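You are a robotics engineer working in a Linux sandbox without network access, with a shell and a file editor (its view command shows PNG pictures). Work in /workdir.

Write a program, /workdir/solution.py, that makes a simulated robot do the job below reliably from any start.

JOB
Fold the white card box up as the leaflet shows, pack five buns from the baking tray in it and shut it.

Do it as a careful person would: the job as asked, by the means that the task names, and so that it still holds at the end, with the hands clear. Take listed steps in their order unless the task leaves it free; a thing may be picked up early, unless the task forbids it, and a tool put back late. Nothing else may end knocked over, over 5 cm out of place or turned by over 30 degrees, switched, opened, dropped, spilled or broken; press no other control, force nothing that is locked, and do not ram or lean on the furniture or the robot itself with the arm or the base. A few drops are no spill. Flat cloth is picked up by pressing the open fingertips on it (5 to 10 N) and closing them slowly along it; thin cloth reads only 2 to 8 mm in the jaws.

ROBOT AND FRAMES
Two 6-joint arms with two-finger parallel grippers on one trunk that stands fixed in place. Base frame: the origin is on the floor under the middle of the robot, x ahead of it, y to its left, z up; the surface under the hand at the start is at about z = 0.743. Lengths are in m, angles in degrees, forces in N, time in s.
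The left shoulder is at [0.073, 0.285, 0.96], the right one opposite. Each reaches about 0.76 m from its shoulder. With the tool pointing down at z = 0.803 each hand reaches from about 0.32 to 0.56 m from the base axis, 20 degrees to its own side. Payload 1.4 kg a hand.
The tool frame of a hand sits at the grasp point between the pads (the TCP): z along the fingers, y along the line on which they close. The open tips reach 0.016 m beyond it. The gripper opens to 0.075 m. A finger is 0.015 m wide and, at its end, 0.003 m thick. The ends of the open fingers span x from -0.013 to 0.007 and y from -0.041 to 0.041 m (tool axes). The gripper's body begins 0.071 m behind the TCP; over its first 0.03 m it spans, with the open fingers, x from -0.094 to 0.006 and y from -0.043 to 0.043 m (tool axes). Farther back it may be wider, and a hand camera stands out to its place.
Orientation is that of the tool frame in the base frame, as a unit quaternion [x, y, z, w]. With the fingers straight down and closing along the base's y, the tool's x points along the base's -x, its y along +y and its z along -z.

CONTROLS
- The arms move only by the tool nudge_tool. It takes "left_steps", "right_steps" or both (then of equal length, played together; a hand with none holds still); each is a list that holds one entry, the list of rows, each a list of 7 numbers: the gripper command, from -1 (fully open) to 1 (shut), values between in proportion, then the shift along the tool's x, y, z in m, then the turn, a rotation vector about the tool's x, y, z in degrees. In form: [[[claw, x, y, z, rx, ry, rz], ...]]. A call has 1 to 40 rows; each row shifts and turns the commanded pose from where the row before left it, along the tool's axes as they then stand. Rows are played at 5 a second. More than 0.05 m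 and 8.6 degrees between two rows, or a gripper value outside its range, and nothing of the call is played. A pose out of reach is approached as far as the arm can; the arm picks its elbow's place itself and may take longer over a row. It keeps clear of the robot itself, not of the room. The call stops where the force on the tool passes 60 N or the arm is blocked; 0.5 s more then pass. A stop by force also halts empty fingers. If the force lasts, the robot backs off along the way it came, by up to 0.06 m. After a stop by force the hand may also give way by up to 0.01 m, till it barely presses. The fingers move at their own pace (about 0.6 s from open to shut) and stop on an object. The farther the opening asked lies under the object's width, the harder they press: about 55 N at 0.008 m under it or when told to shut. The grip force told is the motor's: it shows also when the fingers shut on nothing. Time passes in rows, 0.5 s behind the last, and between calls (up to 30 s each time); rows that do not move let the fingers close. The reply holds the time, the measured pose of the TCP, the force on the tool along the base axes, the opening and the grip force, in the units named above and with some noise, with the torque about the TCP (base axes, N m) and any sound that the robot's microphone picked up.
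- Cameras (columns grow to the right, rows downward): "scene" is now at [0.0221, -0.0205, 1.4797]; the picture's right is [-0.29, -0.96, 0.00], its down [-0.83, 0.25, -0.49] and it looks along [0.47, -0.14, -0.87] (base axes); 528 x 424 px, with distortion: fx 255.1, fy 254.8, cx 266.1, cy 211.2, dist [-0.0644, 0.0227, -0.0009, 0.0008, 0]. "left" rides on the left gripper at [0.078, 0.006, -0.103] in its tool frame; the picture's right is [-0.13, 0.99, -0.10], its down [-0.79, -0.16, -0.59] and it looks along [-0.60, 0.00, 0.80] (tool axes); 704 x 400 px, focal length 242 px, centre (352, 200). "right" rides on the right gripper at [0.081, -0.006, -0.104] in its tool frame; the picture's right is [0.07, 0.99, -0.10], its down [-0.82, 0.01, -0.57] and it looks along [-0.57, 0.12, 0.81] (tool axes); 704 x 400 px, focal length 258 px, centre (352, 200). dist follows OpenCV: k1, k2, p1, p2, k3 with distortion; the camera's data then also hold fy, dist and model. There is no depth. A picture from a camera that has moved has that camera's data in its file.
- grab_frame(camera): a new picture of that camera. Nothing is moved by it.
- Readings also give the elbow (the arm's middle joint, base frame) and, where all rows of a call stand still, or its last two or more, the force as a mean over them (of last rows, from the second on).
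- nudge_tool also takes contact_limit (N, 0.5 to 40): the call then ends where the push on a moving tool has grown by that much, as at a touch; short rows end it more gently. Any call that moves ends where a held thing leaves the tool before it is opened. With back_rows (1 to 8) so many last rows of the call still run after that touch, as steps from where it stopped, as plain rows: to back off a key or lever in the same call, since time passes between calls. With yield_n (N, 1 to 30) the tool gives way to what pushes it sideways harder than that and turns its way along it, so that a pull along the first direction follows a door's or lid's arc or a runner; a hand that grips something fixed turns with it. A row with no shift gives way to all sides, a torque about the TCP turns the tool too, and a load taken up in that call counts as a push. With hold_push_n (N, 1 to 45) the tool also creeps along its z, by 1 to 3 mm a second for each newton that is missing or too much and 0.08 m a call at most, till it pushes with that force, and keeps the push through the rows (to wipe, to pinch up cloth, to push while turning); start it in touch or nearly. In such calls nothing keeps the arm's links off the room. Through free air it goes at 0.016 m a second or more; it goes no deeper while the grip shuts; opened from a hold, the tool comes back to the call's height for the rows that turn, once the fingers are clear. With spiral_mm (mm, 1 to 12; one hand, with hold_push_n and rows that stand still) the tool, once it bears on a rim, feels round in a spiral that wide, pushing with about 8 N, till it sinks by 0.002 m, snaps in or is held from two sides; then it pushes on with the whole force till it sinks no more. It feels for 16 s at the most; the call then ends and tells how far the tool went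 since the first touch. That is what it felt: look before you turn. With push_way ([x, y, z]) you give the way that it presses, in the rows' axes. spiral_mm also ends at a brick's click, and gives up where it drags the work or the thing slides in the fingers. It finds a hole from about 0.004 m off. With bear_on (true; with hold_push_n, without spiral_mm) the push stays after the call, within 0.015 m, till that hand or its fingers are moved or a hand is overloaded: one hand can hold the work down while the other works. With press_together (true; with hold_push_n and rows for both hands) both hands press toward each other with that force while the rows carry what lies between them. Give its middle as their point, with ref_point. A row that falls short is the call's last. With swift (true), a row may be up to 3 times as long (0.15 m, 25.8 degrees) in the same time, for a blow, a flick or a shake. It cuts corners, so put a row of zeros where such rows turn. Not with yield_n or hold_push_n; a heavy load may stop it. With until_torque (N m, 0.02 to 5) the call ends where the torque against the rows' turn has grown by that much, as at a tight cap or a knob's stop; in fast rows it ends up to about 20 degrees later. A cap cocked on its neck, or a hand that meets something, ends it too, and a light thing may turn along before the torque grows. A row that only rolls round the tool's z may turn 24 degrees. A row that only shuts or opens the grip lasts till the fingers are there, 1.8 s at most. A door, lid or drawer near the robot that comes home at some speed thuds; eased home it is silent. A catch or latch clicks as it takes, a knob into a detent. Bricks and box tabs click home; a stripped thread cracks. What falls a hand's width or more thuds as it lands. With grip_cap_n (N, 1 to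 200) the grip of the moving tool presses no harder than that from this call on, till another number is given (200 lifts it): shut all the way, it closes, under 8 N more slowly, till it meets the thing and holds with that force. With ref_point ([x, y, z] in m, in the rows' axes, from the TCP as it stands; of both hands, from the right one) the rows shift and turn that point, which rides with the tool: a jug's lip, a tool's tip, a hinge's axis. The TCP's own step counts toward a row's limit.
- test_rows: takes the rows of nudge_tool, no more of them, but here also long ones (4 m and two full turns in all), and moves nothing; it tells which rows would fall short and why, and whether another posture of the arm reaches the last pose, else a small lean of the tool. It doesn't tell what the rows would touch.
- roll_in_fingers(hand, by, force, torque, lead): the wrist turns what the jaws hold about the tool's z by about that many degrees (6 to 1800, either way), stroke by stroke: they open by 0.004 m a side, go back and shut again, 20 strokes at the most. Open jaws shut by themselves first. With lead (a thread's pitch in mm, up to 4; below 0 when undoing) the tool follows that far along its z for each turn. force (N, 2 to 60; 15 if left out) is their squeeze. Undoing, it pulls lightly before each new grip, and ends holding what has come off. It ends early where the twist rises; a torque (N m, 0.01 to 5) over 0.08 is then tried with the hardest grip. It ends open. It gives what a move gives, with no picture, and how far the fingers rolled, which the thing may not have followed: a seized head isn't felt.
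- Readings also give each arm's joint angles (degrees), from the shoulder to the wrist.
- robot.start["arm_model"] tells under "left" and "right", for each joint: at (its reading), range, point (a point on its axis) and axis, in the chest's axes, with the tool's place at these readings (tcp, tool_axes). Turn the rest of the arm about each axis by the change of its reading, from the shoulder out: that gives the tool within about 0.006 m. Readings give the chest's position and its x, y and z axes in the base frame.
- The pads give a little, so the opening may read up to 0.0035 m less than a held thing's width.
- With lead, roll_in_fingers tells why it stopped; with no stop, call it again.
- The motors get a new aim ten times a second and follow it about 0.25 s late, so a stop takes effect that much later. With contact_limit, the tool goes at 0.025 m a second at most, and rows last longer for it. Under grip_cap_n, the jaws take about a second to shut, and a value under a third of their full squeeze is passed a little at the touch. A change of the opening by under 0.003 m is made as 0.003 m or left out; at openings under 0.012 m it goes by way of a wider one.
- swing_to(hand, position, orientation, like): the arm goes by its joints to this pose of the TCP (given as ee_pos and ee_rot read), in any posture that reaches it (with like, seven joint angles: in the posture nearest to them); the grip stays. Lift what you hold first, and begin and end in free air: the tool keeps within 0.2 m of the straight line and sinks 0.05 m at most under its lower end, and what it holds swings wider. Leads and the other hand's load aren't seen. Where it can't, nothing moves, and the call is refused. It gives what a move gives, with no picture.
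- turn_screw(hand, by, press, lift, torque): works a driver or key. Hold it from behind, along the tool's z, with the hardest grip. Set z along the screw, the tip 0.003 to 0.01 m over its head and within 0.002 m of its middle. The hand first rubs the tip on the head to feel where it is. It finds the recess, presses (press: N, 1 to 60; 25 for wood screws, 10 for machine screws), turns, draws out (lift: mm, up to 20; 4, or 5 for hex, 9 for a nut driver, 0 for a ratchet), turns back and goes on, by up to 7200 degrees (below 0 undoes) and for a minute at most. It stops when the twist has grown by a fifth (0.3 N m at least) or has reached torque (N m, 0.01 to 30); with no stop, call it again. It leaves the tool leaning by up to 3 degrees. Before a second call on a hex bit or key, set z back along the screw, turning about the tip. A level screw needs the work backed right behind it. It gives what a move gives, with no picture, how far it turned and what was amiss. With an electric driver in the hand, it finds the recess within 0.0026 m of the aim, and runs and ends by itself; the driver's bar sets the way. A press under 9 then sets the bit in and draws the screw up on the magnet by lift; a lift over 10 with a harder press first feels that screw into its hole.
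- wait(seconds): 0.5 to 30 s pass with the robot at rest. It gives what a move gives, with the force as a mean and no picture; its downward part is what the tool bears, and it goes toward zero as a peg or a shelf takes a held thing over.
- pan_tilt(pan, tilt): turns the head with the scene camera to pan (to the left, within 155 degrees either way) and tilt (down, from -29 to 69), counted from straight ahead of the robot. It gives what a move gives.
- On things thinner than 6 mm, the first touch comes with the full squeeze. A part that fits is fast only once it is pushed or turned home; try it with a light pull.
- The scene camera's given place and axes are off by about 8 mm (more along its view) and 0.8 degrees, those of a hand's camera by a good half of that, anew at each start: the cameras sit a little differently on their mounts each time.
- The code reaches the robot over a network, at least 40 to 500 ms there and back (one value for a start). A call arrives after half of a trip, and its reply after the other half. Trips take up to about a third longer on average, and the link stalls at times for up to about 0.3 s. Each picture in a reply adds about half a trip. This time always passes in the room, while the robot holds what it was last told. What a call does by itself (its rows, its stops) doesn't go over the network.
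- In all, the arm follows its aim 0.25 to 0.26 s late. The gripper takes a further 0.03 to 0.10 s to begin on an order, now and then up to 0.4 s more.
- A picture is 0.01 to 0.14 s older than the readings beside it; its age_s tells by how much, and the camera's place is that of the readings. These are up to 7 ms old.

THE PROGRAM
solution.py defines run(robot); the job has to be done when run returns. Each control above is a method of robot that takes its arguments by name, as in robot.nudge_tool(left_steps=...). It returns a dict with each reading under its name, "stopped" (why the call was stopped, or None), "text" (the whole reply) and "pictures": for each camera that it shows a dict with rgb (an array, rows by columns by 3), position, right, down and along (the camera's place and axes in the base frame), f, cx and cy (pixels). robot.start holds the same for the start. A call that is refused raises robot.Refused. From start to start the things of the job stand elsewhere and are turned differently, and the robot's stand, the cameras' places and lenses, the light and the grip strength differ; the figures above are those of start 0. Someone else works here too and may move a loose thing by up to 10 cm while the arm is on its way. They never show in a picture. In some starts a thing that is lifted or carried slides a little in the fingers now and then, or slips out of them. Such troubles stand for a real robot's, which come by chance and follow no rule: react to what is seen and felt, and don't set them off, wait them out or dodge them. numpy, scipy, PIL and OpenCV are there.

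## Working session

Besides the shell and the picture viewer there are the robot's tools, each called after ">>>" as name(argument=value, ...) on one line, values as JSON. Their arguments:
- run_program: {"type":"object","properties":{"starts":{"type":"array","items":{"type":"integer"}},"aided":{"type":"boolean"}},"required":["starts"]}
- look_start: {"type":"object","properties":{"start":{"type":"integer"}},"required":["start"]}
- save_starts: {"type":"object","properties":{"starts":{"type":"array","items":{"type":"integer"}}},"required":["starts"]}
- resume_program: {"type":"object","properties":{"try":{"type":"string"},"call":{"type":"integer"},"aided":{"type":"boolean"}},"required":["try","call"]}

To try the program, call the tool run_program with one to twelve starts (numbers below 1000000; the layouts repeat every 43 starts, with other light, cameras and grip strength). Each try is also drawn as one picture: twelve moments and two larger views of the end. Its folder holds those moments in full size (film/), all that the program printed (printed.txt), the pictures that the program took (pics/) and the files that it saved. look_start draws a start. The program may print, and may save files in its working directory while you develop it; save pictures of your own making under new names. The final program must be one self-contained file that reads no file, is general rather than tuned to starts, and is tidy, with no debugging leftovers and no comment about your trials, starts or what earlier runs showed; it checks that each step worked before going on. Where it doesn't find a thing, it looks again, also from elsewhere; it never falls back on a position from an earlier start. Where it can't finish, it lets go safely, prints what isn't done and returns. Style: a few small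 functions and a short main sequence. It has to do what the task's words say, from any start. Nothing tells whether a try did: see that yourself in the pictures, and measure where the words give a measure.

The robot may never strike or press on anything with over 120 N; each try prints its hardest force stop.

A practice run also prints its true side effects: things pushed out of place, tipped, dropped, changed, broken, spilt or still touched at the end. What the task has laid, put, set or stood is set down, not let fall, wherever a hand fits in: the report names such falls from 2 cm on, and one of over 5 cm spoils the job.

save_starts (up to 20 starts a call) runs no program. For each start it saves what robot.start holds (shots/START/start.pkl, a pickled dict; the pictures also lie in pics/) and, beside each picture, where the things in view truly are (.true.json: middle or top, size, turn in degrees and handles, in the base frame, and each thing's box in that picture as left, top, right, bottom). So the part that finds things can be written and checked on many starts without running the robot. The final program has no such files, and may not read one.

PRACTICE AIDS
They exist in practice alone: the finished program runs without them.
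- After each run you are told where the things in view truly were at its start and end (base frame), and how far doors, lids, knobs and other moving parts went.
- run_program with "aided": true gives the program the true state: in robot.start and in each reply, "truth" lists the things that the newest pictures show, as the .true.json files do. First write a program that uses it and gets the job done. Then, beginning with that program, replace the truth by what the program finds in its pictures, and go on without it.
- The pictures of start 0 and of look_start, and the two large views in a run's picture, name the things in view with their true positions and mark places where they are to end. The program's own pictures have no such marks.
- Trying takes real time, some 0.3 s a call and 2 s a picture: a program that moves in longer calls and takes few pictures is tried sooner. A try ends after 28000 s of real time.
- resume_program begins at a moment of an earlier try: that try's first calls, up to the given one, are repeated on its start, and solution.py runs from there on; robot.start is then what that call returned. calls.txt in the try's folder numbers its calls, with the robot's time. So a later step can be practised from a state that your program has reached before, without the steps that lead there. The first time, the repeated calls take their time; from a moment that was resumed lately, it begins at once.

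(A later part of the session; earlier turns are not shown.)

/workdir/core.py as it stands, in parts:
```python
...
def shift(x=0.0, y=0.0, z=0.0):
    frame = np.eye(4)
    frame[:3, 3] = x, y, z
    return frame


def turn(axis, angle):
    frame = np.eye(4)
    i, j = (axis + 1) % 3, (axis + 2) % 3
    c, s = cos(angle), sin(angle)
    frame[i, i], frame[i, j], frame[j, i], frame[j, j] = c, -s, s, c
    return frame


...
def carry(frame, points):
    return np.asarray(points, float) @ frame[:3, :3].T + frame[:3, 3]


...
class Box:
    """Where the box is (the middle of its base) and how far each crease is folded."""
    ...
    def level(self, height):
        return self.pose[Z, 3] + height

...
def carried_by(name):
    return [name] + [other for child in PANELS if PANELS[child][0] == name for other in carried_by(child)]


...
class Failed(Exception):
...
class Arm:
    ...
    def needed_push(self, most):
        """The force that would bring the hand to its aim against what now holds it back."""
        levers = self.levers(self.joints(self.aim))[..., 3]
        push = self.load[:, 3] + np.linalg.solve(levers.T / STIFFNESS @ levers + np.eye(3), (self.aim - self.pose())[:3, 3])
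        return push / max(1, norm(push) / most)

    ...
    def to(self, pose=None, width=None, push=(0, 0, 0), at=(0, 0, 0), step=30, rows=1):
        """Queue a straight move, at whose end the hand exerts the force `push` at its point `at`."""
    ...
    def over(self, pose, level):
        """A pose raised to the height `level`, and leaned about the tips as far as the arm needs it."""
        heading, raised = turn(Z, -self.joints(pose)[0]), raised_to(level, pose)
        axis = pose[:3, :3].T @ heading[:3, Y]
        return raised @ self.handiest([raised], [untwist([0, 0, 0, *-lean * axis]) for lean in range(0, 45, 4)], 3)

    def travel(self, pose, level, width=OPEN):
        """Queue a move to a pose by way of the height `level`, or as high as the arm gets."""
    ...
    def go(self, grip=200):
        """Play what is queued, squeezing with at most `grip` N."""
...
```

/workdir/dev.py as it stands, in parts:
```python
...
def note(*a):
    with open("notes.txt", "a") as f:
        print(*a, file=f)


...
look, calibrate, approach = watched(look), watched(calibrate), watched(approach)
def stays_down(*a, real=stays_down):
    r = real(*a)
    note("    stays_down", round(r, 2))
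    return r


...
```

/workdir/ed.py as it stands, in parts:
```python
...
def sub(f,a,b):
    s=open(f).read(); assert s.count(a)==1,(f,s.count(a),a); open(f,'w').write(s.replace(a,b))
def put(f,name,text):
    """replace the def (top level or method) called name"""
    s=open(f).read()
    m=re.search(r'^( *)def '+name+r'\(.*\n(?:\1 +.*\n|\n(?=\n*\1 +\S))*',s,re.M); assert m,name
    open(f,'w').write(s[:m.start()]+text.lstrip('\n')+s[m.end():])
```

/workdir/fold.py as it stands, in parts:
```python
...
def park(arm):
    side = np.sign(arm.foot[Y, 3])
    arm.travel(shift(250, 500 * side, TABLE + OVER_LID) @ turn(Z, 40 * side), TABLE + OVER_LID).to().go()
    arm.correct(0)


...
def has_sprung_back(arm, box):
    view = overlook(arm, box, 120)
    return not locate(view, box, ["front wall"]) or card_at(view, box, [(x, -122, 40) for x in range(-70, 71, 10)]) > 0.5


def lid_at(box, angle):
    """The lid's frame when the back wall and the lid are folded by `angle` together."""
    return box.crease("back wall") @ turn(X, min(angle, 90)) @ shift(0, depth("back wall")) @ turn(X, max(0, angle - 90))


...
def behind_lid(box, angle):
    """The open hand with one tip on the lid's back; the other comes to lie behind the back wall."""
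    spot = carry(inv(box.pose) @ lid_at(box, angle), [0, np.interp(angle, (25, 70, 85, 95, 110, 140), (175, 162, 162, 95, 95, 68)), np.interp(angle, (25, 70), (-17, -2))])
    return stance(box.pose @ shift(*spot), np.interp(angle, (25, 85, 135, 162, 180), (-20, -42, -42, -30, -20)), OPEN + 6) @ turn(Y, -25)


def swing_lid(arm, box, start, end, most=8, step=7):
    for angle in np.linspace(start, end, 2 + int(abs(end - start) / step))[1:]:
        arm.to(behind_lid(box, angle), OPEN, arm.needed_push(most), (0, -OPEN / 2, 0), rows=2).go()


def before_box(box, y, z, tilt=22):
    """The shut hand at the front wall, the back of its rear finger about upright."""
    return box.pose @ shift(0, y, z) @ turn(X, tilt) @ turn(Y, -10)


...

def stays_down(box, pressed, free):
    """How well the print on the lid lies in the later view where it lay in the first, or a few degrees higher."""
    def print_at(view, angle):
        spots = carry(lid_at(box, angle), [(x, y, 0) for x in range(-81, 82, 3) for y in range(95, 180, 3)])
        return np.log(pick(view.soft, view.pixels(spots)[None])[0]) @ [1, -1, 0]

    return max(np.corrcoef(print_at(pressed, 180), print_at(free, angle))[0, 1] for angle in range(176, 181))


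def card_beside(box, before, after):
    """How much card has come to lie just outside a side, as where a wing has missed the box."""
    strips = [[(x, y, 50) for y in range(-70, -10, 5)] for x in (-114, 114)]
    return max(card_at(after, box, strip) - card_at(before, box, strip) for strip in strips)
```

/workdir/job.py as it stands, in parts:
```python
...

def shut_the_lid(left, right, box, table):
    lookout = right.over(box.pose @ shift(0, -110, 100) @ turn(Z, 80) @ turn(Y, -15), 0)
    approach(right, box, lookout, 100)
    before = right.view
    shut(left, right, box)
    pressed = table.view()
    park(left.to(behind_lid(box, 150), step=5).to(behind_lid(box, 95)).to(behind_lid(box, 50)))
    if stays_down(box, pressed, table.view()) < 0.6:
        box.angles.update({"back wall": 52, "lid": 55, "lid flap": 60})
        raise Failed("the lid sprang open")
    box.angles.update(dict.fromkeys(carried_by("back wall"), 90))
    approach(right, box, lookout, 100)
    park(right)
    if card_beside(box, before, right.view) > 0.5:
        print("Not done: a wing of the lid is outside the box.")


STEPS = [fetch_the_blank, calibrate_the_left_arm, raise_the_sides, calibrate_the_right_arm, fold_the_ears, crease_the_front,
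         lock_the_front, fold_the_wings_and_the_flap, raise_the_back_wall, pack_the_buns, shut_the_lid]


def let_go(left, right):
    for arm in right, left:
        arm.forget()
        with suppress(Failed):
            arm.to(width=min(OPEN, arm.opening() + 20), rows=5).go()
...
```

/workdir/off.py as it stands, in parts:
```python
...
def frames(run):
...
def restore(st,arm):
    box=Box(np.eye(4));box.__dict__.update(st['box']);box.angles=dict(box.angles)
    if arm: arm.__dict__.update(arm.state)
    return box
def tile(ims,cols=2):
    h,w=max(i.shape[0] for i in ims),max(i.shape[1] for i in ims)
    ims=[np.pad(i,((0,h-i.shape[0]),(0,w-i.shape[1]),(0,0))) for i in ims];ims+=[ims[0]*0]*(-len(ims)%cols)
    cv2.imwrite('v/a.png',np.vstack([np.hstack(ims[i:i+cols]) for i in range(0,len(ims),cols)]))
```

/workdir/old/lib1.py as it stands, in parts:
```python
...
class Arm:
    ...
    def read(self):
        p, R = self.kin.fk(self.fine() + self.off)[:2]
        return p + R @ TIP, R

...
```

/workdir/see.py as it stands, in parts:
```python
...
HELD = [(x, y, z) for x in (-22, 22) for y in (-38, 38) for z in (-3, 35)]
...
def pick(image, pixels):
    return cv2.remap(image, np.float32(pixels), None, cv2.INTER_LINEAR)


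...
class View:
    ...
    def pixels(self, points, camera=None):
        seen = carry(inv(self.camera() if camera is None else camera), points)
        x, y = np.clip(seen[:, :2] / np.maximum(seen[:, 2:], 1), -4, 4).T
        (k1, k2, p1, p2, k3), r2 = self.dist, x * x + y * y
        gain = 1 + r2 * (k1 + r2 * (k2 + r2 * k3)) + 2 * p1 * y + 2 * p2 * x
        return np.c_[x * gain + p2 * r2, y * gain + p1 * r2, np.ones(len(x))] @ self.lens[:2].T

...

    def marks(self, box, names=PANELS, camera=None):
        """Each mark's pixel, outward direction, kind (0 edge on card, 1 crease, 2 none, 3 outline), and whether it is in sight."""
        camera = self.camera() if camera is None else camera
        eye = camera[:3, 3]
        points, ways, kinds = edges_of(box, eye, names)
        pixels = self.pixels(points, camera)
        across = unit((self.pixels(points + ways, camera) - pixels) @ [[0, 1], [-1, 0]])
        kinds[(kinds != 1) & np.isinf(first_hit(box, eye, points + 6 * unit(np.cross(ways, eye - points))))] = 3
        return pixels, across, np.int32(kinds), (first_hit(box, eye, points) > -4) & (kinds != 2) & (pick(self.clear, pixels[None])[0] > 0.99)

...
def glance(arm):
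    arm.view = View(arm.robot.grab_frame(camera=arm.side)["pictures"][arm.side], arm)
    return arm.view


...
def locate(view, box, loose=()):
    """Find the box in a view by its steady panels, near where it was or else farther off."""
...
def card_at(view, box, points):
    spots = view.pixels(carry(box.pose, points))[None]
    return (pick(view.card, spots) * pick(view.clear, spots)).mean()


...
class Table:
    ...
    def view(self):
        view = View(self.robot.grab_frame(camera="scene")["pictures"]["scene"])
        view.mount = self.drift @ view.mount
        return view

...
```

```bash
cd /workdir && cat ed.py off.py && cat > sd.py <<'E'
exec(open('off.py').read())
import glob
def sd(box,pressed,free,R):
    def print_at(view, angle,dx=0,dy=0):
        spots = carry(lid_at(box, angle), [(x+dx, y+dy, 0) for x in range(-81, 82, 3) for y in range(95, 180, 3)])
        return np.log(pick(view.soft, view.pixels(spots)[None])[0]) @ [1, -1, 0]
    p=print_at(pressed,180)
    return max(np.corrcoef(p, print_at(free, 179,dx,dy))[0, 1] for dx in R for dy in R)
ims=[]
for d in sorted(glob.glob('runs/09[24]*')+glob.glob('runs/10[46]*')):
    if 'stays_down' not in open(d+'/notes.txt').read(): continue
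    log=pickle.load(open(d+'/log.pkl','rb'));T=pickle.load(open(d+'/table.pkl','rb'))
    n9=int(re.search(r'## 9 \S+ call (\d+)',open(d+'/notes.txt').read())[1])
    V=[]
    for l in log:
        if l['call']=='grab_frame' and 'scene' in l['pictures']:
            st=pickle.loads(l['state'])
            if st['n']>n9:
                v=View(l['pictures']['scene']);v.mount=T['drift']@v.mount;V.append(v)
                if len(V)==1: b=Box(st['box']['pose'])
    print(d,[round(sd(b,V[0],V[1],R),2) for R in ([0],range(-6,7,3),range(-12,13,3))])
    if '111' in d or '094_start57' in d:
        ims+=[np.ascontiguousarray(cv2.resize(v.rgb[...,::-1],None,fx=3,fy=3,interpolation=cv2.INTER_CUBIC)[420:820,340:1044]) for v in V[:2]]
tile(ims)
E
python3 sd.py
```

```text
import re
def sub(f,a,b):
    s=open(f).read(); assert s.count(a)==1,(f,s.count(a),a); open(f,'w').write(s.replace(a,b))
def put(f,name,text):
    """replace the def (top level or method) called name"""
    s=open(f).read()
    m=re.search(r'^( *)def '+name+r'\(.*\n(?:\1 +.*\n|\n(?=\n*\1 +\S))*',s,re.M); assert m,name
    open(f,'w').write(s[:m.start()]+text.lstrip('\n')+s[m.end():])
import pickle,sys,time,types
exec(''.join(open(f+'.py').read() for f in 'core see fold buns job dev'.split()))
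def frames(run):
    log=pickle.load(open(f'runs/{run}/log.pkl','rb'))
    for l in log:
        if l['call']=='grab_frame':
            st=pickle.loads(l['state'])
            TRUE.clear();TRUE.update(st['true'])
            cam=list(l['pictures'])[0]
            arm=None
            if cam!='scene':
                arm=Arm(types.SimpleNamespace(start=st['start']),cam)
                arm.state=st[cam]
                o='left' if cam=='right' else 'right'
                arm.other=Arm(types.SimpleNamespace(start=st['start']),o);arm.other.__dict__.update(st[o]);arm.other.other=arm
            yield st,cam,arm,l['pictures'][cam]
def overlay(view,box,scale=2):
    im=cv2.resize(view.rgb[...,::-1],None,fx=scale,fy=scale,interpolation=cv2.INTER_CUBIC)
    view.card=view.cardness(box)
    px,ac,sight,like=view.profiles(box,np.linspace(-2,2,9))
    for p,a,s,l in zip(px,ac,sight,like.max(1)):
        if s: cv2.circle(im,tuple(np.int32(np.round(((p+.5)*scale-.5)*16))),20,(0,200,0) if l>.08 else (0,0,255),-1,cv2.LINE_AA,4)
    return im
def restore(st,arm):
    box=Box(np.eye(4));box.__dict__.update(st['box']);box.angles=dict(box.angles)
    if arm: arm.__dict__.update(arm.state)
    return box
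def tile(ims,cols=2):
    h,w=max(i.shape[0] for i in ims),max(i.shape[1] for i in ims)
    ims=[np.pad(i,((0,h-i.shape[0]),(0,w-i.shape[1]),(0,0))) for i in ims];ims+=[ims[0]*0]*(-len(ims)%cols)
    cv2.imwrite('v/a.png',np.vstack([np.hstack(ims[i:i+cols]) for i in range(0,len(ims),cols)]))
runs/092_start0 [np.float64(0.93), np.float64(0.98), np.float64(0.98)]
runs/092_start10 [np.float64(0.96), np.float64(0.97), np.float64(0.97)]
runs/092_start12 [np.float64(0.94), np.float64(0.97), np.float64(0.97)]
runs/092_start2 [np.float64(0.97), np.float64(0.97), np.float64(0.97)]
runs/092_start20 [np.float64(0.98), np.float64(0.98), np.float64(0.98)]
runs/092_start35 [np.float64(0.9), np.float64(0.98), np.float64(0.98)]
runs/092_start8 [np.float64(0.64), np.float64(0.95), np.float64(0.95)]
runs/094_start44 [np.float64(0.77), np.float64(0.97), np.float64(0.97)]
runs/094_start47 [np.float64(0.75), np.float64(0.96), np.float64(0.96)]
runs/094_start57 [np.float64(0.34), np.float64(0.79), np.float64(0.97)]
runs/094_start71 [np.float64(0.94), np.float64(0.96), np.float64(0.96)]
runs/094_start80 [np.float64(0.98), np.float64(0.98), np.float64(0.98)]
runs/104_start46 [np.float64(0.97), np.float64(0.98), np.float64(0.98)]
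runs/104_start48 [np.float64(0.51), np.float64(0.92), np.float64(0.98)]
runs/104_start49 [np.float64(0.6), np.float64(0.91), np.float64(0.94)]
runs/104_start55 [np.float64(0.92), np.float64(0.98), np.float64(0.98)]
runs/104_start61 [np.float64(0.91), np.float64(0.97), np.float64(0.97)]
runs/104_start63 [np.float64(0.94), np.float64(0.98), np.float64(0.98)]
runs/104_start70 [np.float64(0.95), np.float64(0.98), np.float64(0.98)]
runs/104_start71 [np.float64(0.85), np.float64(0.97), np.float64(0.97)]
runs/104_start78 [np.float64(0.88), np.float64(0.98), np.float64(0.98)]
runs/106_start101 [np.float64(0.93), np.float64(0.99), np.float64(0.99)]
runs/106_start102 [np.float64(0.98), np.float64(0.98), np.float64(0.98)]
runs/106_start103 [np.float64(0.94), np.float64(0.96), np.float64(0.96)]
runs/106_start105 [np.float64(0.96), np.float64(0.97), np.float64(0.97)]
runs/106_start107 [np.float64(0.95), np.float64(0.98), np.float64(0.98)]
runs/106_start108 [np.float64(0.93), np.float64(0.98), np.float64(0.98)]
runs/106_start109 [np.float64(0.87), np.float64(0.99), np.float64(0.99)]
runs/106_start110 [np.float64(0.77), np.float64(0.98), np.float64(0.98)]
runs/106_start111 [np.float64(-0.26), np.float64(-0.12), np.float64(0.03)]
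runs/106_start93 [np.float64(0.88), np.float64(0.98), np.float64(0.98)]
runs/106_start97 [np.float64(0.92), np.float64(0.98), np.float64(0.98)]
runs/106_start99 [np.float64(0.95), np.float64(0.96), np.float64(0.96)]
```

View /workdir/v/a.png

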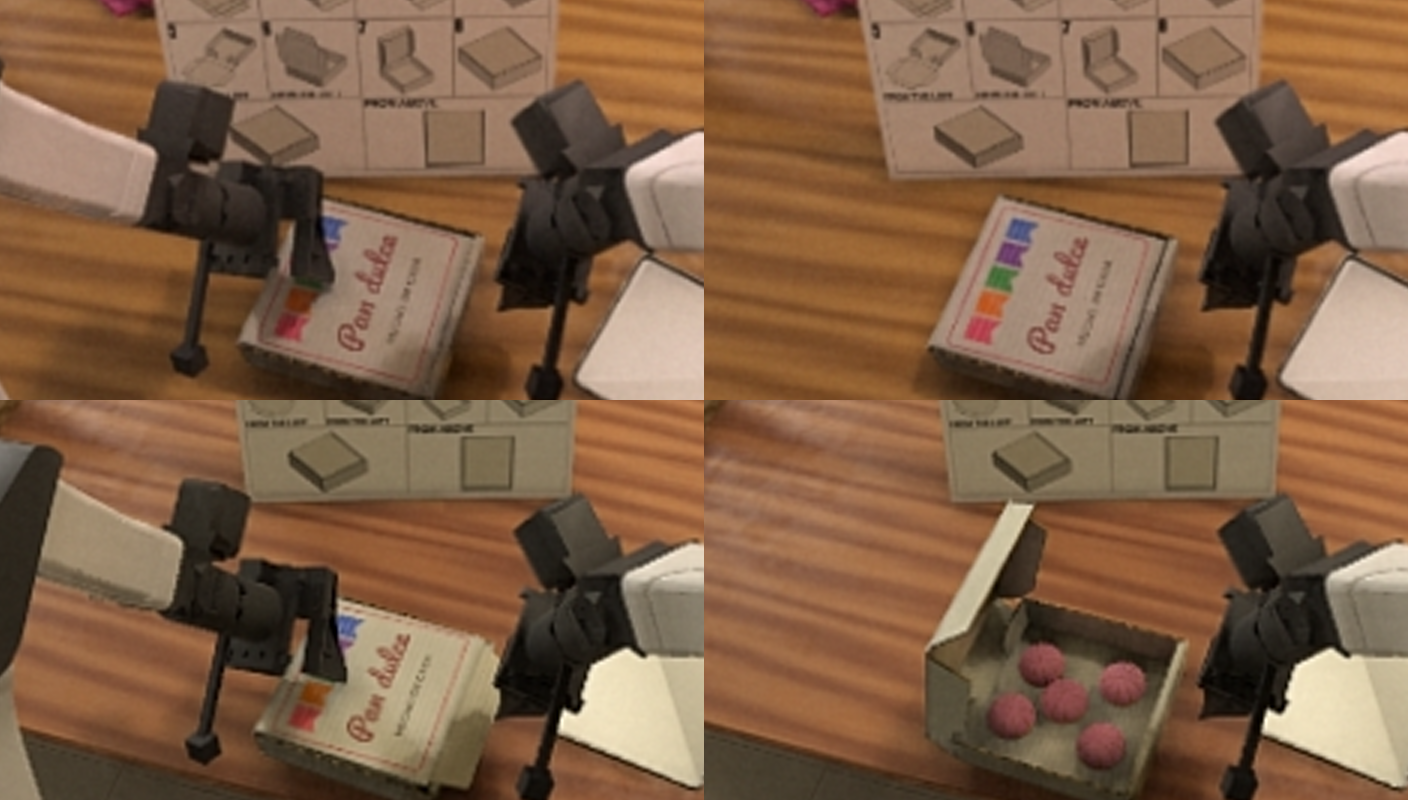

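```bash
cd /workdir && cat > e.py <<'E'
from ed import *
put('fold.py','shut','''
def turn_lid_over(arm, helper, box, ajar):
    """The arm pushes the lid over while the helper backs the box."""
    helper.travel(before_box(box, -110, 38, 45), box.level(90), 0).to(before_box(box, -98, 38, 45)).go(30)
    arm.travel(behind_lid(box, 22) @ shift(0, 25), box.level(200)).go(30)
    swing_lid(arm, box, 22, ajar)
    helper.to(before_box(box, -135, 55))


def tuck_flap(arm, helper, box):
    """The helper bends the flap down by its edge and gives way, as the arm presses the lid home."""
    helper.to(before_box(box, -132, 84)).go(30)
    for y, z in (-115, 82), (-109, 77), (-103, 73), (-94, 68), (-86, 66), (-79, 66), (-73, 66), (-73, 64):
        helper.to(before_box(box, y, z), push=helper.needed_push(5), rows=2).go(30)
    swing_lid(arm, box, 158, 174, 14, 4)
    helper.to(before_box(box, -95, 62), step=3).to(before_box(box, -135, 75)).go(30)
    swing_lid(arm, box, 174, 184, 20, 4)
''')
put('fold.py','stays_down','''
def stays_down(box, pressed, free):
    """Whether the print on the lid lies in the later view about where it lay in the first."""
    def print_in(view, x=0, y=0):
        spots = carry(lid_at(box, 180) @ shift(x, y), list(itertools.product(range(-81, 82, 3), range(95, 180, 3), [0])))
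        return np.log(pick(view.soft, view.pixels(spots)[None])[0]) @ [1, -1, 0]

    slips = itertools.product(range(-12, 13, 3), repeat=2)
    return np.corrcoef(print_in(pressed), [print_in(free, *slip) for slip in slips])[0, 1:].max() > 0.7
''')
put('job.py','shut_the_lid','''
def shut_the_lid(left, right, box, table):
    lookout = shift(0, -110, 100) @ turn(Z, 80) @ turn(Y, -15)
    approach(right, box, right.over(box.pose @ lookout, 0), 100)
    before, ajar = right.view, 165 - box.angles["lid flap"] / 5
    turn_lid_over(left, right, box, ajar)
    for less in (2, 4, 0, 6):
        tuck_flap(left, right, box)
        pressed = table.view()
        left.to(behind_lid(box, 150), step=5).to().go()
        if stays_down(box, pressed, table.view()):
            break
        box.angles.update({"back wall": 90, "lid": 60})
        locate(glance(right), box, ["lid"])
        swing_lid(left, box, 150, ajar - less)
    park(left.to(behind_lid(box, 95)).to(behind_lid(box, 50)))
    if not stays_down(box, pressed, table.view()):
        box.angles.update({"back wall": 52, "lid": 55, "lid flap": 60})
        raise Failed("the lid sprang open")
    box.angles.update(dict.fromkeys(carried_by("back wall"), 90))
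    approach(right, box, right.over(box.pose @ lookout, 0), 100)
    park(right)
    if card_beside(box, before, right.view) > 0.5:
        print("Not done: a wing of the lid is outside the box.")
''')
sub('dev.py','note("    stays_down", round(r, 2))','note("    stays_down", r)')
E
grep -q turn_lid_over fold.py || python3 e.py; cat x12.py; cat > sp.py <<'E'
exec(open('off.py').read())
for r in ('106_start97','106_start103'):
    T=open(f'runs/{r}/notes.txt').read().split('!! FAILED')[0]
    n=int(re.findall(r'^(\d+) \d+s',T,re.M)[-1])+1
    for st,cam,arm,p in frames(r):
        if st['n']==n:
            box=restore(st,arm);v=View(p,arm)
            print(r,n,locate(v,box,['front wall']),card_at(v, box, [(x, -122, 40) for x in range(-70, 71, 10)]));break
E
python3 sp.py; grep -n 'shut(\|on_level\|HELD' *.py | grep -v '^solution\|^old' | head; cat dry.py | head -60
```

```text
def lock_the_front(L, R, box, table, real=lock_the_front):
    real(L, R, box, table)
    note("    sprung?", has_sprung_back(L, box), card_at(L.view, box, [(x, -122, 40) for x in range(-70, 71, 10)]))


STEPS[6] = lock_the_front
106_start97 806 True 0.9957284
106_start103 834 True 0.99450433
e2.py:6:    shut(left, right, box)
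see.py:7:HELD = [(x, y, z) for x in (-22, 22) for y in (-38, 38) for z in (-3, 35)]
see.py:76:            for part in GRIPPER + [HELD] * (arm.width == 0):
see.py:95:    def on_level(self, pixels, z):
exec(''.join(open(f+'.py').read() for f in 'core see fold buns job'.split()))
import pickle,sys,types
from lay import layout
class Fake:
    class Refused(Exception): pass
    def __init__(s,S): s.start=S;s.r=dict(S,stopped=None,text='click');s.t=0;s.n=0
    def test_rows(s,**k): return {'text':''}
    def pan_tilt(s,**k): pass
    def wait(s,**k): return s.r
    def nudge_tool(s,grip_cap_n=0,**k):
        s.r=dict(s.r);s.n+=1
        for key,v in k.items():
            side=key[:-6];T=shift(*s.r[side+'_ee_pos']);T[:3,:3]=Rotation.from_quat(s.r[side+'_ee_rot']).as_matrix()
            for row in v[0]: T=T@untwist(row[1:])
            s.t+=len(v[0])/5+.7
            s.r[side+'_ee_pos'],s.r[side+'_ee_rot']=T[:3,3],Rotation.from_matrix(T[:3,:3]).as_quat()
            s.r[side+'_grasp_force']=3
            s.r[side+'_gripper_width']=max((1-row[0])/2*.075,.05 if grip_cap_n<5 else .002)
        return s.r
import lay
exec(''.join(open(f+'.py').read() for f in 'core see fold buns job'.split()).replace('3]) > 30:','3]) > 3000:'))
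_f=Arm.fail
def _g(a,why):
    import traceback;print('  fail',why,[f.name for f in traceback.extract_stack()][3:-1]);_f(a,why)
Arm.fail=_g
for st in map(int,sys.argv[1:]):
    robot=Fake(pickle.load(open(f'shots/{st}/start.pkl','rb')))
    bs,_,b=layout(st);b=b[0];first=[shift(*np.multiply(1000,b['centre']))@turn(Z,b['yaw'])]
    BUNS=[np.multiply(1000,u['centre']) for u in bs]
    def find_blank(view,box):
        box.pose=first.pop() if first else shift(410,230,box.level(0))@turn(Z,b['yaw']);return 1
    Table.view=lambda s:None;Table.chart=lambda *a:None;Table.station=lambda s,box,x,y,h,*a,**k:shift(x,y,box.level(0))@turn(Z,h)
    Arm.view=types.SimpleNamespace(play=np.zeros(6),share=1);glance=lambda arm:arm.view
    true_up_bracket=match=locate=lambda *a,**k:1
    def look(arm,box):
        loose,box.loose=box.loose,{}
        arm.travel(arm.over(arm.aim,box.level(95)),0).to().go()
        for n in loose: box.angles[n]+=8*(box.angles[n]>70)
    find_buns=lambda view,box:list(BUNS)
    bare_floor=lambda *a:np.array([1.,0]);stays_down=lambda *a:1;card_beside=lambda *a:0;read_angles=lambda *a:30
    if st==int(sys.argv[1]): real=move_bun
    def move_bun(arm,box,table,bun,seat,*a):
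        real(arm,box,table,bun,seat,*a);bun[:]=carry(box.pose,[*seat,15])
    run(robot);print(st,round(robot.t),robot.n,end='; ')
```

```bash
cd /workdir && cat > e.py <<'E'
from ed import *
sub('fold.py','range(-70, 71, 10)]) > 0.5','range(-70, 71, 10)]) > 0.75')
put('see.py','on_level','')
sub('see.py','\n\n\n    def marks(','\n\n    def marks(')
sub('see.py','HELD = [','SHUT_TIPS = [')
sub('see.py','[HELD]','[SHUT_TIPS]')
E
grep -q SHUT_TIPS see.py || python3 e.py; grep -n 'on_level' core.py see.py fold.py buns.py job.py; python3 mk.py final && python3 -m pyflakes solution.py 2>&1 | head; python3 dry.py 26; wc solution.py
```

```text
python3.13: No module named pyflakes
26 1012 394;  1263  8225 63253 solution.py
```

>>> run_program(starts=[112,115,116,117,118,120,122,124,125,126,127,128])

```text
start 112: the program ran to its end; ended at 1925 s after 1270 calls; force stops 0; side effects: none; picture: runs/107_start112/film.png
truly, at the start (base frame, m): white card box middle [0.402, 0.148, 0.745], turned -10.0 degrees; bun middle [0.488, -0.3, 0.761], turned 100.0 degrees; white card box inside top [0.403, 0.15, 0.747], turned -10.0 degrees; bun middle [0.498, -0.207, 0.761], turned 13.0 degrees; bun middle [0.575, -0.156, 0.761], turned -170.0 degrees; bun middle [0.425, -0.265, 0.761], turned -32.0 degrees; bun middle [0.501, -0.104, 0.761], turned 18.0 degrees; white card box left front ear middle [0.267, 0.047, 0.745], turned to -0.0 degrees (shut 90.0, open 0.0); white card box front wall middle [0.382, 0.028, 0.745], turned to -0.0 degrees (shut 90.0, open 0.0); white card box left side middle [0.288, 0.168, 0.745], turned to -0.0 degrees (shut 90.0, open 0.0); white card box wall top middle [0.377, 0.001, 0.745], turned to -0.0 degrees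 (shut 90.0, open 0.0); white card box inner wall middle [0.372, -0.026, 0.745], turned to 0.0 degrees (shut 90.0, open 0.0); white card box right front ear middle [0.496, 0.007, 0.745], turned to -0.0 degrees (shut 90.0, open 0.0); white card box right side middle [0.517, 0.128, 0.745], turned to 0.0 degrees (shut 90.0, open 0.0); white card box left back ear middle [0.309, 0.287, 0.745], turned to 0.0 degrees (shut 90.0, open 0.0); white card box back wall middle [0.423, 0.267, 0.745], turned to -0.0 degrees (shut 90.0, open 0.0)
truly, at the end (base frame, m): white card box middle [0.403, 0.123, 0.745], turned -7.0 degrees; bun middle [0.449, 0.175, 0.76], turned -66.0 degrees; white card box inside top [0.403, 0.124, 0.747], turned -7.0 degrees; bun middle [0.378, 0.184, 0.76], turned 116.0 degrees; bun middle [0.442, 0.078, 0.76], turned 96.0 degrees; bun middle [0.367, 0.083, 0.76], turned -84.0 degrees; white card box left back ear middle [0.351, 0.223, 0.77], turned to 90.5 degrees (shut 90.0, open 0.0); white card box back wall middle [0.416, 0.219, 0.77], turned to 88.3 degrees (shut 90.0, open 0.0); white card box left lid wing middle [0.318, 0.138, 0.772], turned to 91.4 degrees (shut 90.0, open 0.0); white card box left side middle [0.312, 0.135, 0.77], turned to 89.5 degrees (shut 90.0, open 0.0); white card box right back ear middle [0.479, 0.206, 0.77], turned to 90.6 degrees (shut 90.0, open 0.0); white card box lid middle [0.404, 0.129, 0.791], turned to 93.8 degrees (shut 90.0, open 0.0)
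truly, parts that move: white card box left front ear turns from 90 (shut) to 0 (open) degrees: -0 at the start, -12.3 to 141.6 on the way, 89.6 at the end; white card box front wall turns from 90 (shut) to 0 (open) degrees: -0 at the start, -1.6 to 90.6 on the way, 89.6 at the end; white card box left side turns from 90 (shut) to 0 (open) degrees: -0 at the start, -0 to 140.4 on the way, 89.5 at the end; white card box wall top turns from 90 (shut) to 0 (open) degrees: -0 at the start, -0.1 to 80.3 on the way, 78 at the end; white card box inner wall turns from 90 (shut) to 0 (open) degrees: 0 at the start, 0 to 143 on the way, 101 at the end; white card box right front ear turns from 90 (shut) to 0 (open) degrees: -0 at the start, -10.6 to 141 on the way, 89.6 at the end; white card box right side turns from 90 (shut) to 0 (open) degrees: 0 at the start, 0 to 139.6 on the way, 89.5 at the end; white card box left back ear turns from 90 (shut) to 0 (open) degrees: 0 at the start, -12.3 to 151.5 on the way, 90.5 at the end

start 115: the program ran to its end; ended at 1966 s after 1453 calls; force stops 0; side effects: none; picture: runs/107_start115/film.png
truly, at the start (base frame, m): white card box middle [0.449, 0.125, 0.748], turned 10.0 degrees; bun middle [0.383, -0.128, 0.763], turned 132.0 degrees; white card box inside top [0.449, 0.127, 0.749], turned 10.0 degrees; bun middle [0.453, -0.141, 0.763], turned -149.0 degrees; bun middle [0.441, -0.24, 0.763], turned 10.0 degrees; bun middle [0.395, -0.307, 0.763], turned 176.0 degrees; bun middle [0.484, -0.324, 0.763], turned 165.0 degrees; baking tray middle [0.438, -0.222, 0.752], turned -174.0 degrees; white card box left side middle [0.335, 0.105, 0.748], turned to 0.0 degrees (shut 90.0, open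 0.0); white card box left front ear middle [0.356, -0.015, 0.748], turned to -0.0 degrees (shut 90.0, open 0.0); white card box left back ear middle [0.314, 0.224, 0.748], turned to 0.0 degrees (shut 90.0, open 0.0); white card box front wall middle [0.47, 0.006, 0.748], turned to -0.0 degrees (shut 90.0, open 0.0); white card box inner wall middle [0.479, -0.049, 0.748], turned to 0.0 degrees (shut 90.0, open 0.0); white card box wall top middle [0.474, -0.022, 0.748], turned to -0.0 degrees (shut 90.0, open 0.0); white card box back wall middle [0.429, 0.245, 0.748], turned to -0.0 degrees (shut 90.0, open 0.0); white card box left lid wing middle [0.304, 0.344, 0.748], turned to 0.0 degrees (shut 90.0, open 0.0)
truly, at the end (base frame, m): white card box middle [0.392, 0.136, 0.748], turned -8.0 degrees; bun middle [0.438, 0.19, 0.762], turned 136.0 degrees; white card box inside top [0.392, 0.138, 0.749], turned -8.0 degrees; bun middle [0.37, 0.205, 0.762], turned 90.0 degrees; white card box left back ear middle [0.342, 0.238, 0.772], turned to 89.4 degrees (shut 90.0, open 0.0); white card box back wall middle [0.406, 0.233, 0.772], turned to 87.6 degrees (shut 90.0, open 0.0); white card box left lid wing middle [0.307, 0.153, 0.774], turned to 91.9 degrees (shut 90.0, open 0.0); white card box left side middle [0.301, 0.149, 0.772], turned to 89.6 degrees (shut 90.0, open 0.0); baking tray middle [0.438, -0.222, 0.752], turned -174.0 degrees; white card box right back ear middle [0.469, 0.219, 0.772], turned to 89.4 degrees (shut 90.0, open 0.0); white card box lid middle [0.393, 0.143, 0.793], turned to 94.5 degrees (shut 90.0, open 0.0)
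truly, parts that move: white card box left side turns from 90 (shut) to 0 (open) degrees: 0 at the start, 0 to 145.3 on the way, 89.6 at the end; white card box left front ear turns from 90 (shut) to 0 (open) degrees: -0 at the start, -24.3 to 140.7 on the way, 89.6 at the end; white card box left back ear turns from 90 (shut) to 0 (open) degrees: 0 at the start, -24.3 to 151.3 on the way, 89.4 at the end; white card box front wall turns from 90 (shut) to 0 (open) degrees: -0 at the start, -2.7 to 90.7 on the way, 89.4 at the end; white card box inner wall turns from 90 (shut) to 0 (open) degrees: 0 at the start, 0 to 138 on the way, 92.8 at the end; white card box wall top turns from 90 (shut) to 0 (open) degrees: -0 at the start, -0 to 88.3 on the way, 86.4 at the end; white card box back wall turns from 90 (shut) to 0 (open) degrees: -0 at the start, -0.5 to 90.5 on the way, 87.6 at the end; white card box left lid wing turns from 90 (shut) to 0 (open) degrees: 0 at the start, 0 to 163.7 on the way, 91.9 at the end
Trying to lock the front: the tabs did not click home.

start 116: the program ran to its end; ended at 2528 s after 1799 calls; force stops 0; side effects: none; picture: runs/107_start116/film.png
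truly, at the start (base frame, m): white card box middle [0.473, 0.163, 0.741], turned -16.0 degrees; bun middle [0.419, -0.206, 0.757], turned 138.0 degrees; white card box inside top [0.474, 0.165, 0.743], turned -16.0 degrees; bun middle [0.584, -0.246, 0.757], turned 17.0 degrees; bun middle [0.485, -0.103, 0.757], turned -63.0 degrees; bun middle [0.521, -0.21, 0.757], turned 18.0 degrees; bun middle [0.523, -0.31, 0.757], turned -126.0 degrees; white card box left front ear middle [0.328, 0.077, 0.741], turned to -0.0 degrees (shut 90.0, open 0.0); white card box left side middle [0.362, 0.195, 0.741], turned to 0.0 degrees (shut 90.0, open 0.0); white card box wall top middle [0.433, 0.02, 0.741], turned to -0.0 degrees (shut 90.0, open 0.0); white card box front wall middle [0.44, 0.047, 0.741], turned to -0.0 degrees (shut 90.0, open 0.0); white card box inner wall middle [0.425, -0.006, 0.741], turned to 0.0 degrees (shut 90.0, open 0.0); white card box left back ear middle [0.395, 0.311, 0.741], turned to 0.0 degrees (shut 90.0, open 0.0); white card box right front ear middle [0.552, 0.014, 0.741], turned to -0.0 degrees (shut 90.0, open 0.0); white card box back wall middle [0.506, 0.28, 0.741], turned to -0.0 degrees (shut 90.0, open 0.0); white card box right side middle [0.585, 0.132, 0.741], turned to 0.0 degrees (shut 90.0, open 0.0)
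truly, at the end (base frame, m): white card box middle [0.397, 0.122, 0.741], turned -11.0 degrees; bun middle [0.448, 0.172, 0.756], turned 106.0 degrees; white card box inside top [0.397, 0.123, 0.743], turned -11.0 degrees; bun middle [0.376, 0.185, 0.756], turned -162.0 degrees; bun middle [0.401, 0.126, 0.756], turned 20.0 degrees; white card box left back ear middle [0.352, 0.225, 0.766], turned to 89.5 degrees (shut 90.0, open 0.0); white card box back wall middle [0.415, 0.217, 0.766], turned to 88.1 degrees (shut 90.0, open 0.0); white card box left lid wing middle [0.313, 0.142, 0.768], turned to 91.7 degrees (shut 90.0, open 0.0); white card box left side middle [0.307, 0.139, 0.766], turned to 89.6 degrees (shut 90.0, open 0.0); white card box right back ear middle [0.478, 0.201, 0.766], turned to 89.5 degrees (shut 90.0, open 0.0)
truly, parts that move: white card box left front ear turns from 90 (shut) to 0 (open) degrees: -0 at the start, -7.7 to 141.3 on the way, 89.6 at the end; white card box left side turns from 90 (shut) to 0 (open) degrees: 0 at the start, 0 to 137.7 on the way, 89.6 at the end; white card box wall top turns from 90 (shut) to 0 (open) degrees: -0 at the start, -0 to 81.1 on the way, 79.3 at the end; white card box front wall turns from 90 (shut) to 0 (open) degrees: -0 at the start, -2.7 to 91.7 on the way, 89.5 at the end; white card box inner wall turns from 90 (shut) to 0 (open) degrees: 0 at the start, 0 to 141.6 on the way, 99.7 at the end; white card box left back ear turns from 90 (shut) to 0 (open) degrees: 0 at the start, -7.7 to 152 on the way, 89.5 at the end; white card box right front ear turns from 90 (shut) to 0 (open) degrees: -0 at the start, -7.6 to 140.9 on the way, 89.6 at the end; white card box back wall turns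 from 90 (shut) to 0 (open) degrees: -0 at the start, -2.1 to 90.5 on the way, 88.1 at the end

start 117: the program ran to its end; ended at 1680 s after 1271 calls; force stops 0; side effects: none; picture: runs/107_start117/film.png
truly, at the start (base frame, m): white card box middle [0.452, 0.213, 0.734], turned 9.0 degrees; bun middle [0.368, -0.135, 0.75], turned 110.0 degrees; white card box inside top [0.452, 0.215, 0.736], turned 9.0 degrees; bun middle [0.507, -0.203, 0.75], turned 53.0 degrees; bun middle [0.38, -0.059, 0.75], turned 3.0 degrees; bun middle [0.546, -0.111, 0.75], turned 149.0 degrees; bun middle [0.459, -0.158, 0.75], turned 161.0 degrees; white card box left front ear middle [0.357, 0.073, 0.734], turned to -0.0 degrees (shut 90.0, open 0.0); white card box left side middle [0.337, 0.194, 0.734], turned to 0.0 degrees (shut 90.0, open 0.0); white card box front wall middle [0.472, 0.093, 0.734], turned to -0.0 degrees (shut 90.0, open 0.0); white card box wall top middle [0.476, 0.066, 0.734], turned to -0.0 degrees (shut 90.0, open 0.0); white card box inner wall middle [0.481, 0.039, 0.734], turned to 0.0 degrees (shut 90.0, open 0.0); white card box left back ear middle [0.318, 0.313, 0.734], turned to 0.0 degrees (shut 90.0, open 0.0); white card box back wall middle [0.432, 0.333, 0.734], turned to -0.0 degrees (shut 90.0, open 0.0); white card box right front ear middle [0.586, 0.111, 0.734], turned to -0.0 degrees (shut 90.0, open 0.0); white card box right side middle [0.567, 0.232, 0.734], turned to 0.0 degrees (shut 90.0, open 0.0)
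truly, at the end (base frame, m): white card box middle [0.404, 0.127, 0.734], turned -6.0 degrees; bun middle [0.451, 0.186, 0.749], turned 67.0 degrees; white card box inside top [0.404, 0.128, 0.736], turned -6.0 degrees; bun middle [0.377, 0.189, 0.749], turned -56.0 degrees; bun middle [0.361, 0.088, 0.749], turned -145.0 degrees; white card box left back ear middle [0.35, 0.226, 0.759], turned to 89.6 degrees (shut 90.0, open 0.0); white card box back wall middle [0.414, 0.223, 0.759], turned to 90.0 degrees (shut 90.0, open 0.0); white card box right back ear middle [0.478, 0.213, 0.759], turned to 89.6 degrees (shut 90.0, open 0.0); white card box left lid wing middle [0.319, 0.138, 0.761], turned to 92.5 degrees (shut 90.0, open 0.0); white card box left side middle [0.313, 0.136, 0.759], turned to 89.4 degrees (shut 90.0, open 0.0)
truly, parts that move: white card box left front ear turns from 90 (shut) to 0 (open) degrees: -0 at the start, -18.9 to 140.4 on the way, 89.6 at the end; white card box left side turns from 90 (shut) to 0 (open) degrees: 0 at the start, 0 to 143.3 on the way, 89.4 at the end; white card box front wall turns from 90 (shut) to 0 (open) degrees: -0 at the start, -0.6 to 90.6 on the way, 89.5 at the end; white card box wall top turns from 90 (shut) to 0 (open) degrees: -0 at the start, -0.2 to 84.1 on the way, 82.2 at the end; white card box inner wall turns from 90 (shut) to 0 (open) degrees: 0 at the start, 0 to 143.3 on the way, 96.8 at the end; white card box left back ear turns from 90 (shut) to 0 (open) degrees: 0 at the start, -18.9 to 151.9 on the way, 89.6 at the end; white card box back wall turns from 90 (shut) to 0 (open) degrees: -0 at the start, -1.6 to 90.5 on the way, 90 at the end; white card box right front ear turns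 from 90 (shut) to 0 (open) degrees: -0 at the start, -18.1 to 141.3 on the way, 89.6 at the end

start 118: the program ran to its end; ended at 1549 s after 1326 calls; force stops 0; side effects: none; picture: runs/107_start118/film.png
truly, at the start (base frame, m): white card box middle [0.443, 0.144, 0.738], turned 1.0 degrees; bun middle [0.414, -0.227, 0.754], turned -111.0 degrees; white card box inside top [0.443, 0.145, 0.739], turned 1.0 degrees; bun middle [0.455, -0.177, 0.754], turned 25.0 degrees; bun middle [0.484, -0.267, 0.754], turned 40.0 degrees; bun middle [0.342, -0.284, 0.754], turned -56.0 degrees; bun middle [0.317, -0.201, 0.754], turned -37.0 degrees; white card box left front ear middle [0.33, 0.018, 0.738], turned to -0.0 degrees (shut 90.0, open 0.0); baking tray middle [0.399, -0.237, 0.742], turned 105.0 degrees; white card box left side middle [0.327, 0.141, 0.738], turned to 0.0 degrees (shut 90.0, open 0.0); white card box front wall middle [0.446, 0.023, 0.738], turned to -0.0 degrees (shut 90.0, open 0.0); white card box wall top middle [0.447, -0.005, 0.738], turned to -0.0 degrees (shut 90.0, open 0.0); white card box inner wall middle [0.447, -0.033, 0.738], turned to 0.0 degrees (shut 90.0, open 0.0); white card box left back ear middle [0.324, 0.262, 0.738], turned to 0.0 degrees (shut 90.0, open 0.0); white card box back wall middle [0.44, 0.265, 0.738], turned to -0.0 degrees (shut 90.0, open 0.0); white card box right front ear middle [0.562, 0.024, 0.738], turned to -0.0 degrees (shut 90.0, open 0.0)
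truly, at the end (base frame, m): white card box middle [0.388, 0.13, 0.738], turned -8.0 degrees; bun middle [0.433, 0.182, 0.753], turned -87.0 degrees; white card box inside top [0.388, 0.131, 0.739], turned -8.0 degrees; bun middle [0.361, 0.2, 0.753], turned -72.0 degrees; white card box left back ear middle [0.338, 0.231, 0.763], turned to 89.5 degrees (shut 90.0, open 0.0); clay flower middle [0.432, 0.754, 0.767], turned -86.0 degrees; white card box back wall middle [0.402, 0.226, 0.763], turned to 88.0 degrees (shut 90.0, open 0.0); baking tray middle [0.399, -0.237, 0.742], turned 105.0 degrees; clay flower middle [0.428, 0.818, 0.767], turned -86.0 degrees; white card box left lid wing middle [0.302, 0.146, 0.764], turned to 90.9 degrees (shut 90.0, open 0.0); white card box right back ear middle [0.465, 0.213, 0.763], turned to 89.5 degrees (shut 90.0, open 0.0); white card box left side middle [0.297, 0.143, 0.763], turned to 89.6 degrees (shut 90.0, open 0.0); clay bird middle [0.528, 0.761, 0.772], turned -176.0 degrees; white card box lid middle [0.389, 0.136, 0.784], turned to 94.1 degrees (shut 90.0, open 0.0)
truly, parts that move: white card box left front ear turns from 90 (shut) to 0 (open) degrees: -0 at the start, -15.8 to 141.2 on the way, 89.6 at the end; white card box left side turns from 90 (shut) to 0 (open) degrees: 0 at the start, 0 to 141.9 on the way, 89.6 at the end; white card box front wall turns from 90 (shut) to 0 (open) degrees: -0 at the start, -2.9 to 90.7 on the way, 89.5 at the end; white card box wall top turns from 90 (shut) to 0 (open) degrees: -0 at the start, -0.1 to 83.3 on the way, 81.1 at the end; white card box inner wall turns from 90 (shut) to 0 (open) degrees: 0 at the start, 0 to 142.3 on the way, 98 at the end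; white card box left back ear turns from 90 (shut) to 0 (open) degrees: 0 at the start, -15.7 to 151.2 on the way, 89.5 at the end; white card box back wall turns from 90 (shut) to 0 (open) degrees: -0 at the start, -1 to 90.5 on the way, 88 at the end; white card box right front ear turns from 90 (shut) to 0 (open) degrees: -0 at the start, -11.9 to 140.7 on the way, 89.6 at the end

start 120: the program ran to its end; ended at 1599 s after 1382 calls; force stops 0; side effects: none; picture: runs/107_start120/film.png
truly, at the start (base frame, m): white card box middle [0.36, 0.313, 0.736], turned 30.0 degrees; bun middle [0.488, -0.094, 0.752], turned 25.0 degrees; white card box inside top [0.359, 0.314, 0.737], turned 30.0 degrees; bun middle [0.531, -0.155, 0.752], turned 112.0 degrees; bun middle [0.424, -0.135, 0.752], turned -64.0 degrees; bun middle [0.388, -0.206, 0.752], turned 46.0 degrees; bun middle [0.361, -0.148, 0.752], turned 123.0 degrees; white card box left front ear middle [0.32, 0.149, 0.736], turned to -0.0 degrees (shut 90.0, open 0.0); white card box front wall middle [0.42, 0.208, 0.736], turned to -0.0 degrees (shut 90.0, open 0.0); white card box left side middle [0.259, 0.255, 0.736], turned to 0.0 degrees (shut 90.0, open 0.0); white card box wall top middle [0.434, 0.183, 0.736], turned to -0.0 degrees (shut 90.0, open 0.0); white card box inner wall middle [0.447, 0.16, 0.736], turned to 0.0 degrees (shut 90.0, open 0.0); white card box right front ear middle [0.521, 0.264, 0.736], turned to -0.0 degrees (shut 90.0, open 0.0); white card box left back ear middle [0.199, 0.36, 0.736], turned to 0.0 degrees (shut 90.0, open 0.0); white card box right side middle [0.461, 0.37, 0.736], turned to 0.0 degrees (shut 90.0, open 0.0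); white card box back wall middle [0.3, 0.418, 0.736], turned to -0.0 degrees (shut 90.0, open 0.0)
truly, at the end (base frame, m): white card box middle [0.388, 0.132, 0.736], turned -7.0 degrees; bun middle [0.436, 0.192, 0.75], turned 120.0 degrees; white card box inside top [0.389, 0.133, 0.737], turned -7.0 degrees; bun middle [0.362, 0.201, 0.75], turned -58.0 degrees; white card box left back ear middle [0.336, 0.232, 0.76], turned to 89.5 degrees (shut 90.0, open 0.0); white card box back wall middle [0.4, 0.228, 0.76], turned to 87.9 degrees (shut 90.0, open 0.0); white card box right back ear middle [0.463, 0.217, 0.76], turned to 89.4 degrees (shut 90.0, open 0.0); white card box left lid wing middle [0.303, 0.146, 0.762], turned to 90.1 degrees (shut 90.0, open 0.0); white card box left side middle [0.297, 0.143, 0.76], turned to 89.6 degrees (shut 90.0, open 0.0); white card box lid middle [0.389, 0.138, 0.781], turned to 94.1 degrees (shut 90.0, open 0.0)
truly, parts that move: white card box left front ear turns from 90 (shut) to 0 (open) degrees: -0 at the start, -20.2 to 142.1 on the way, 89.6 at the end; white card box front wall turns from 90 (shut) to 0 (open) degrees: -0 at the start, -2.2 to 90.6 on the way, 89.4 at the end; white card box left side turns from 90 (shut) to 0 (open) degrees: 0 at the start, 0 to 143.5 on the way, 89.6 at the end; white card box wall top turns from 90 (shut) to 0 (open) degrees: -0 at the start, -0 to 85.7 on the way, 83.7 at the end; white card box inner wall turns from 90 (shut) to 0 (open) degrees: 0 at the start, 0 to 145.4 on the way, 95.4 at the end; white card box right front ear turns from 90 (shut) to 0 (open) degrees: -0 at the start, -13.1 to 140.5 on the way, 89.6 at the end; white card box left back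 ear turns from 90 (shut) to 0 (open) degrees: 0 at the start, -20.2 to 150.9 on the way, 89.5 at the end; white card box right side turns from 90 (shut) to 0 (open) degrees: 0 at the start, 0 to 140.8 on the way, 89.6 at the end

start 122: the program ran to its end; ended at 1553 s after 1310 calls; force stops 0; side effects: none; picture: runs/107_start122/film.png
truly, at the start (base frame, m): white card box middle [0.425, 0.32, 0.75], turned 9.0 degrees; bun middle [0.348, -0.08, 0.765], turned -52.0 degrees; white card box inside top [0.424, 0.322, 0.751], turned 9.0 degrees; bun middle [0.545, -0.108, 0.765], turned 76.0 degrees; bun middle [0.559, -0.033, 0.765], turned 7.0 degrees; bun middle [0.454, -0.092, 0.765], turned 129.0 degrees; bun middle [0.393, 0.007, 0.765], turned -171.0 degrees; white card box left front ear middle [0.33, 0.18, 0.75], turned to -0.0 degrees (shut 90.0, open 0.0); white card box left side middle [0.31, 0.301, 0.75], turned to 0.0 degrees (shut 90.0, open 0.0); white card box wall top middle [0.449, 0.173, 0.75], turned to -0.0 degrees (shut 90.0, open 0.0); white card box front wall middle [0.445, 0.2, 0.75], turned to -0.0 degrees (shut 90.0, open 0.0); white card box inner wall middle [0.454, 0.146, 0.75], turned to 0.0 degrees (shut 90.0, open 0.0); white card box left back ear middle [0.29, 0.42, 0.75], turned to 0.0 degrees (shut 90.0, open 0.0); white card box right front ear middle [0.559, 0.218, 0.75], turned to -0.0 degrees (shut 90.0, open 0.0); baking tray middle [0.463, -0.064, 0.753], turned -103.0 degrees; white card box back wall middle [0.405, 0.44, 0.75], turned to -0.0 degrees (shut 90.0, open 0.0)
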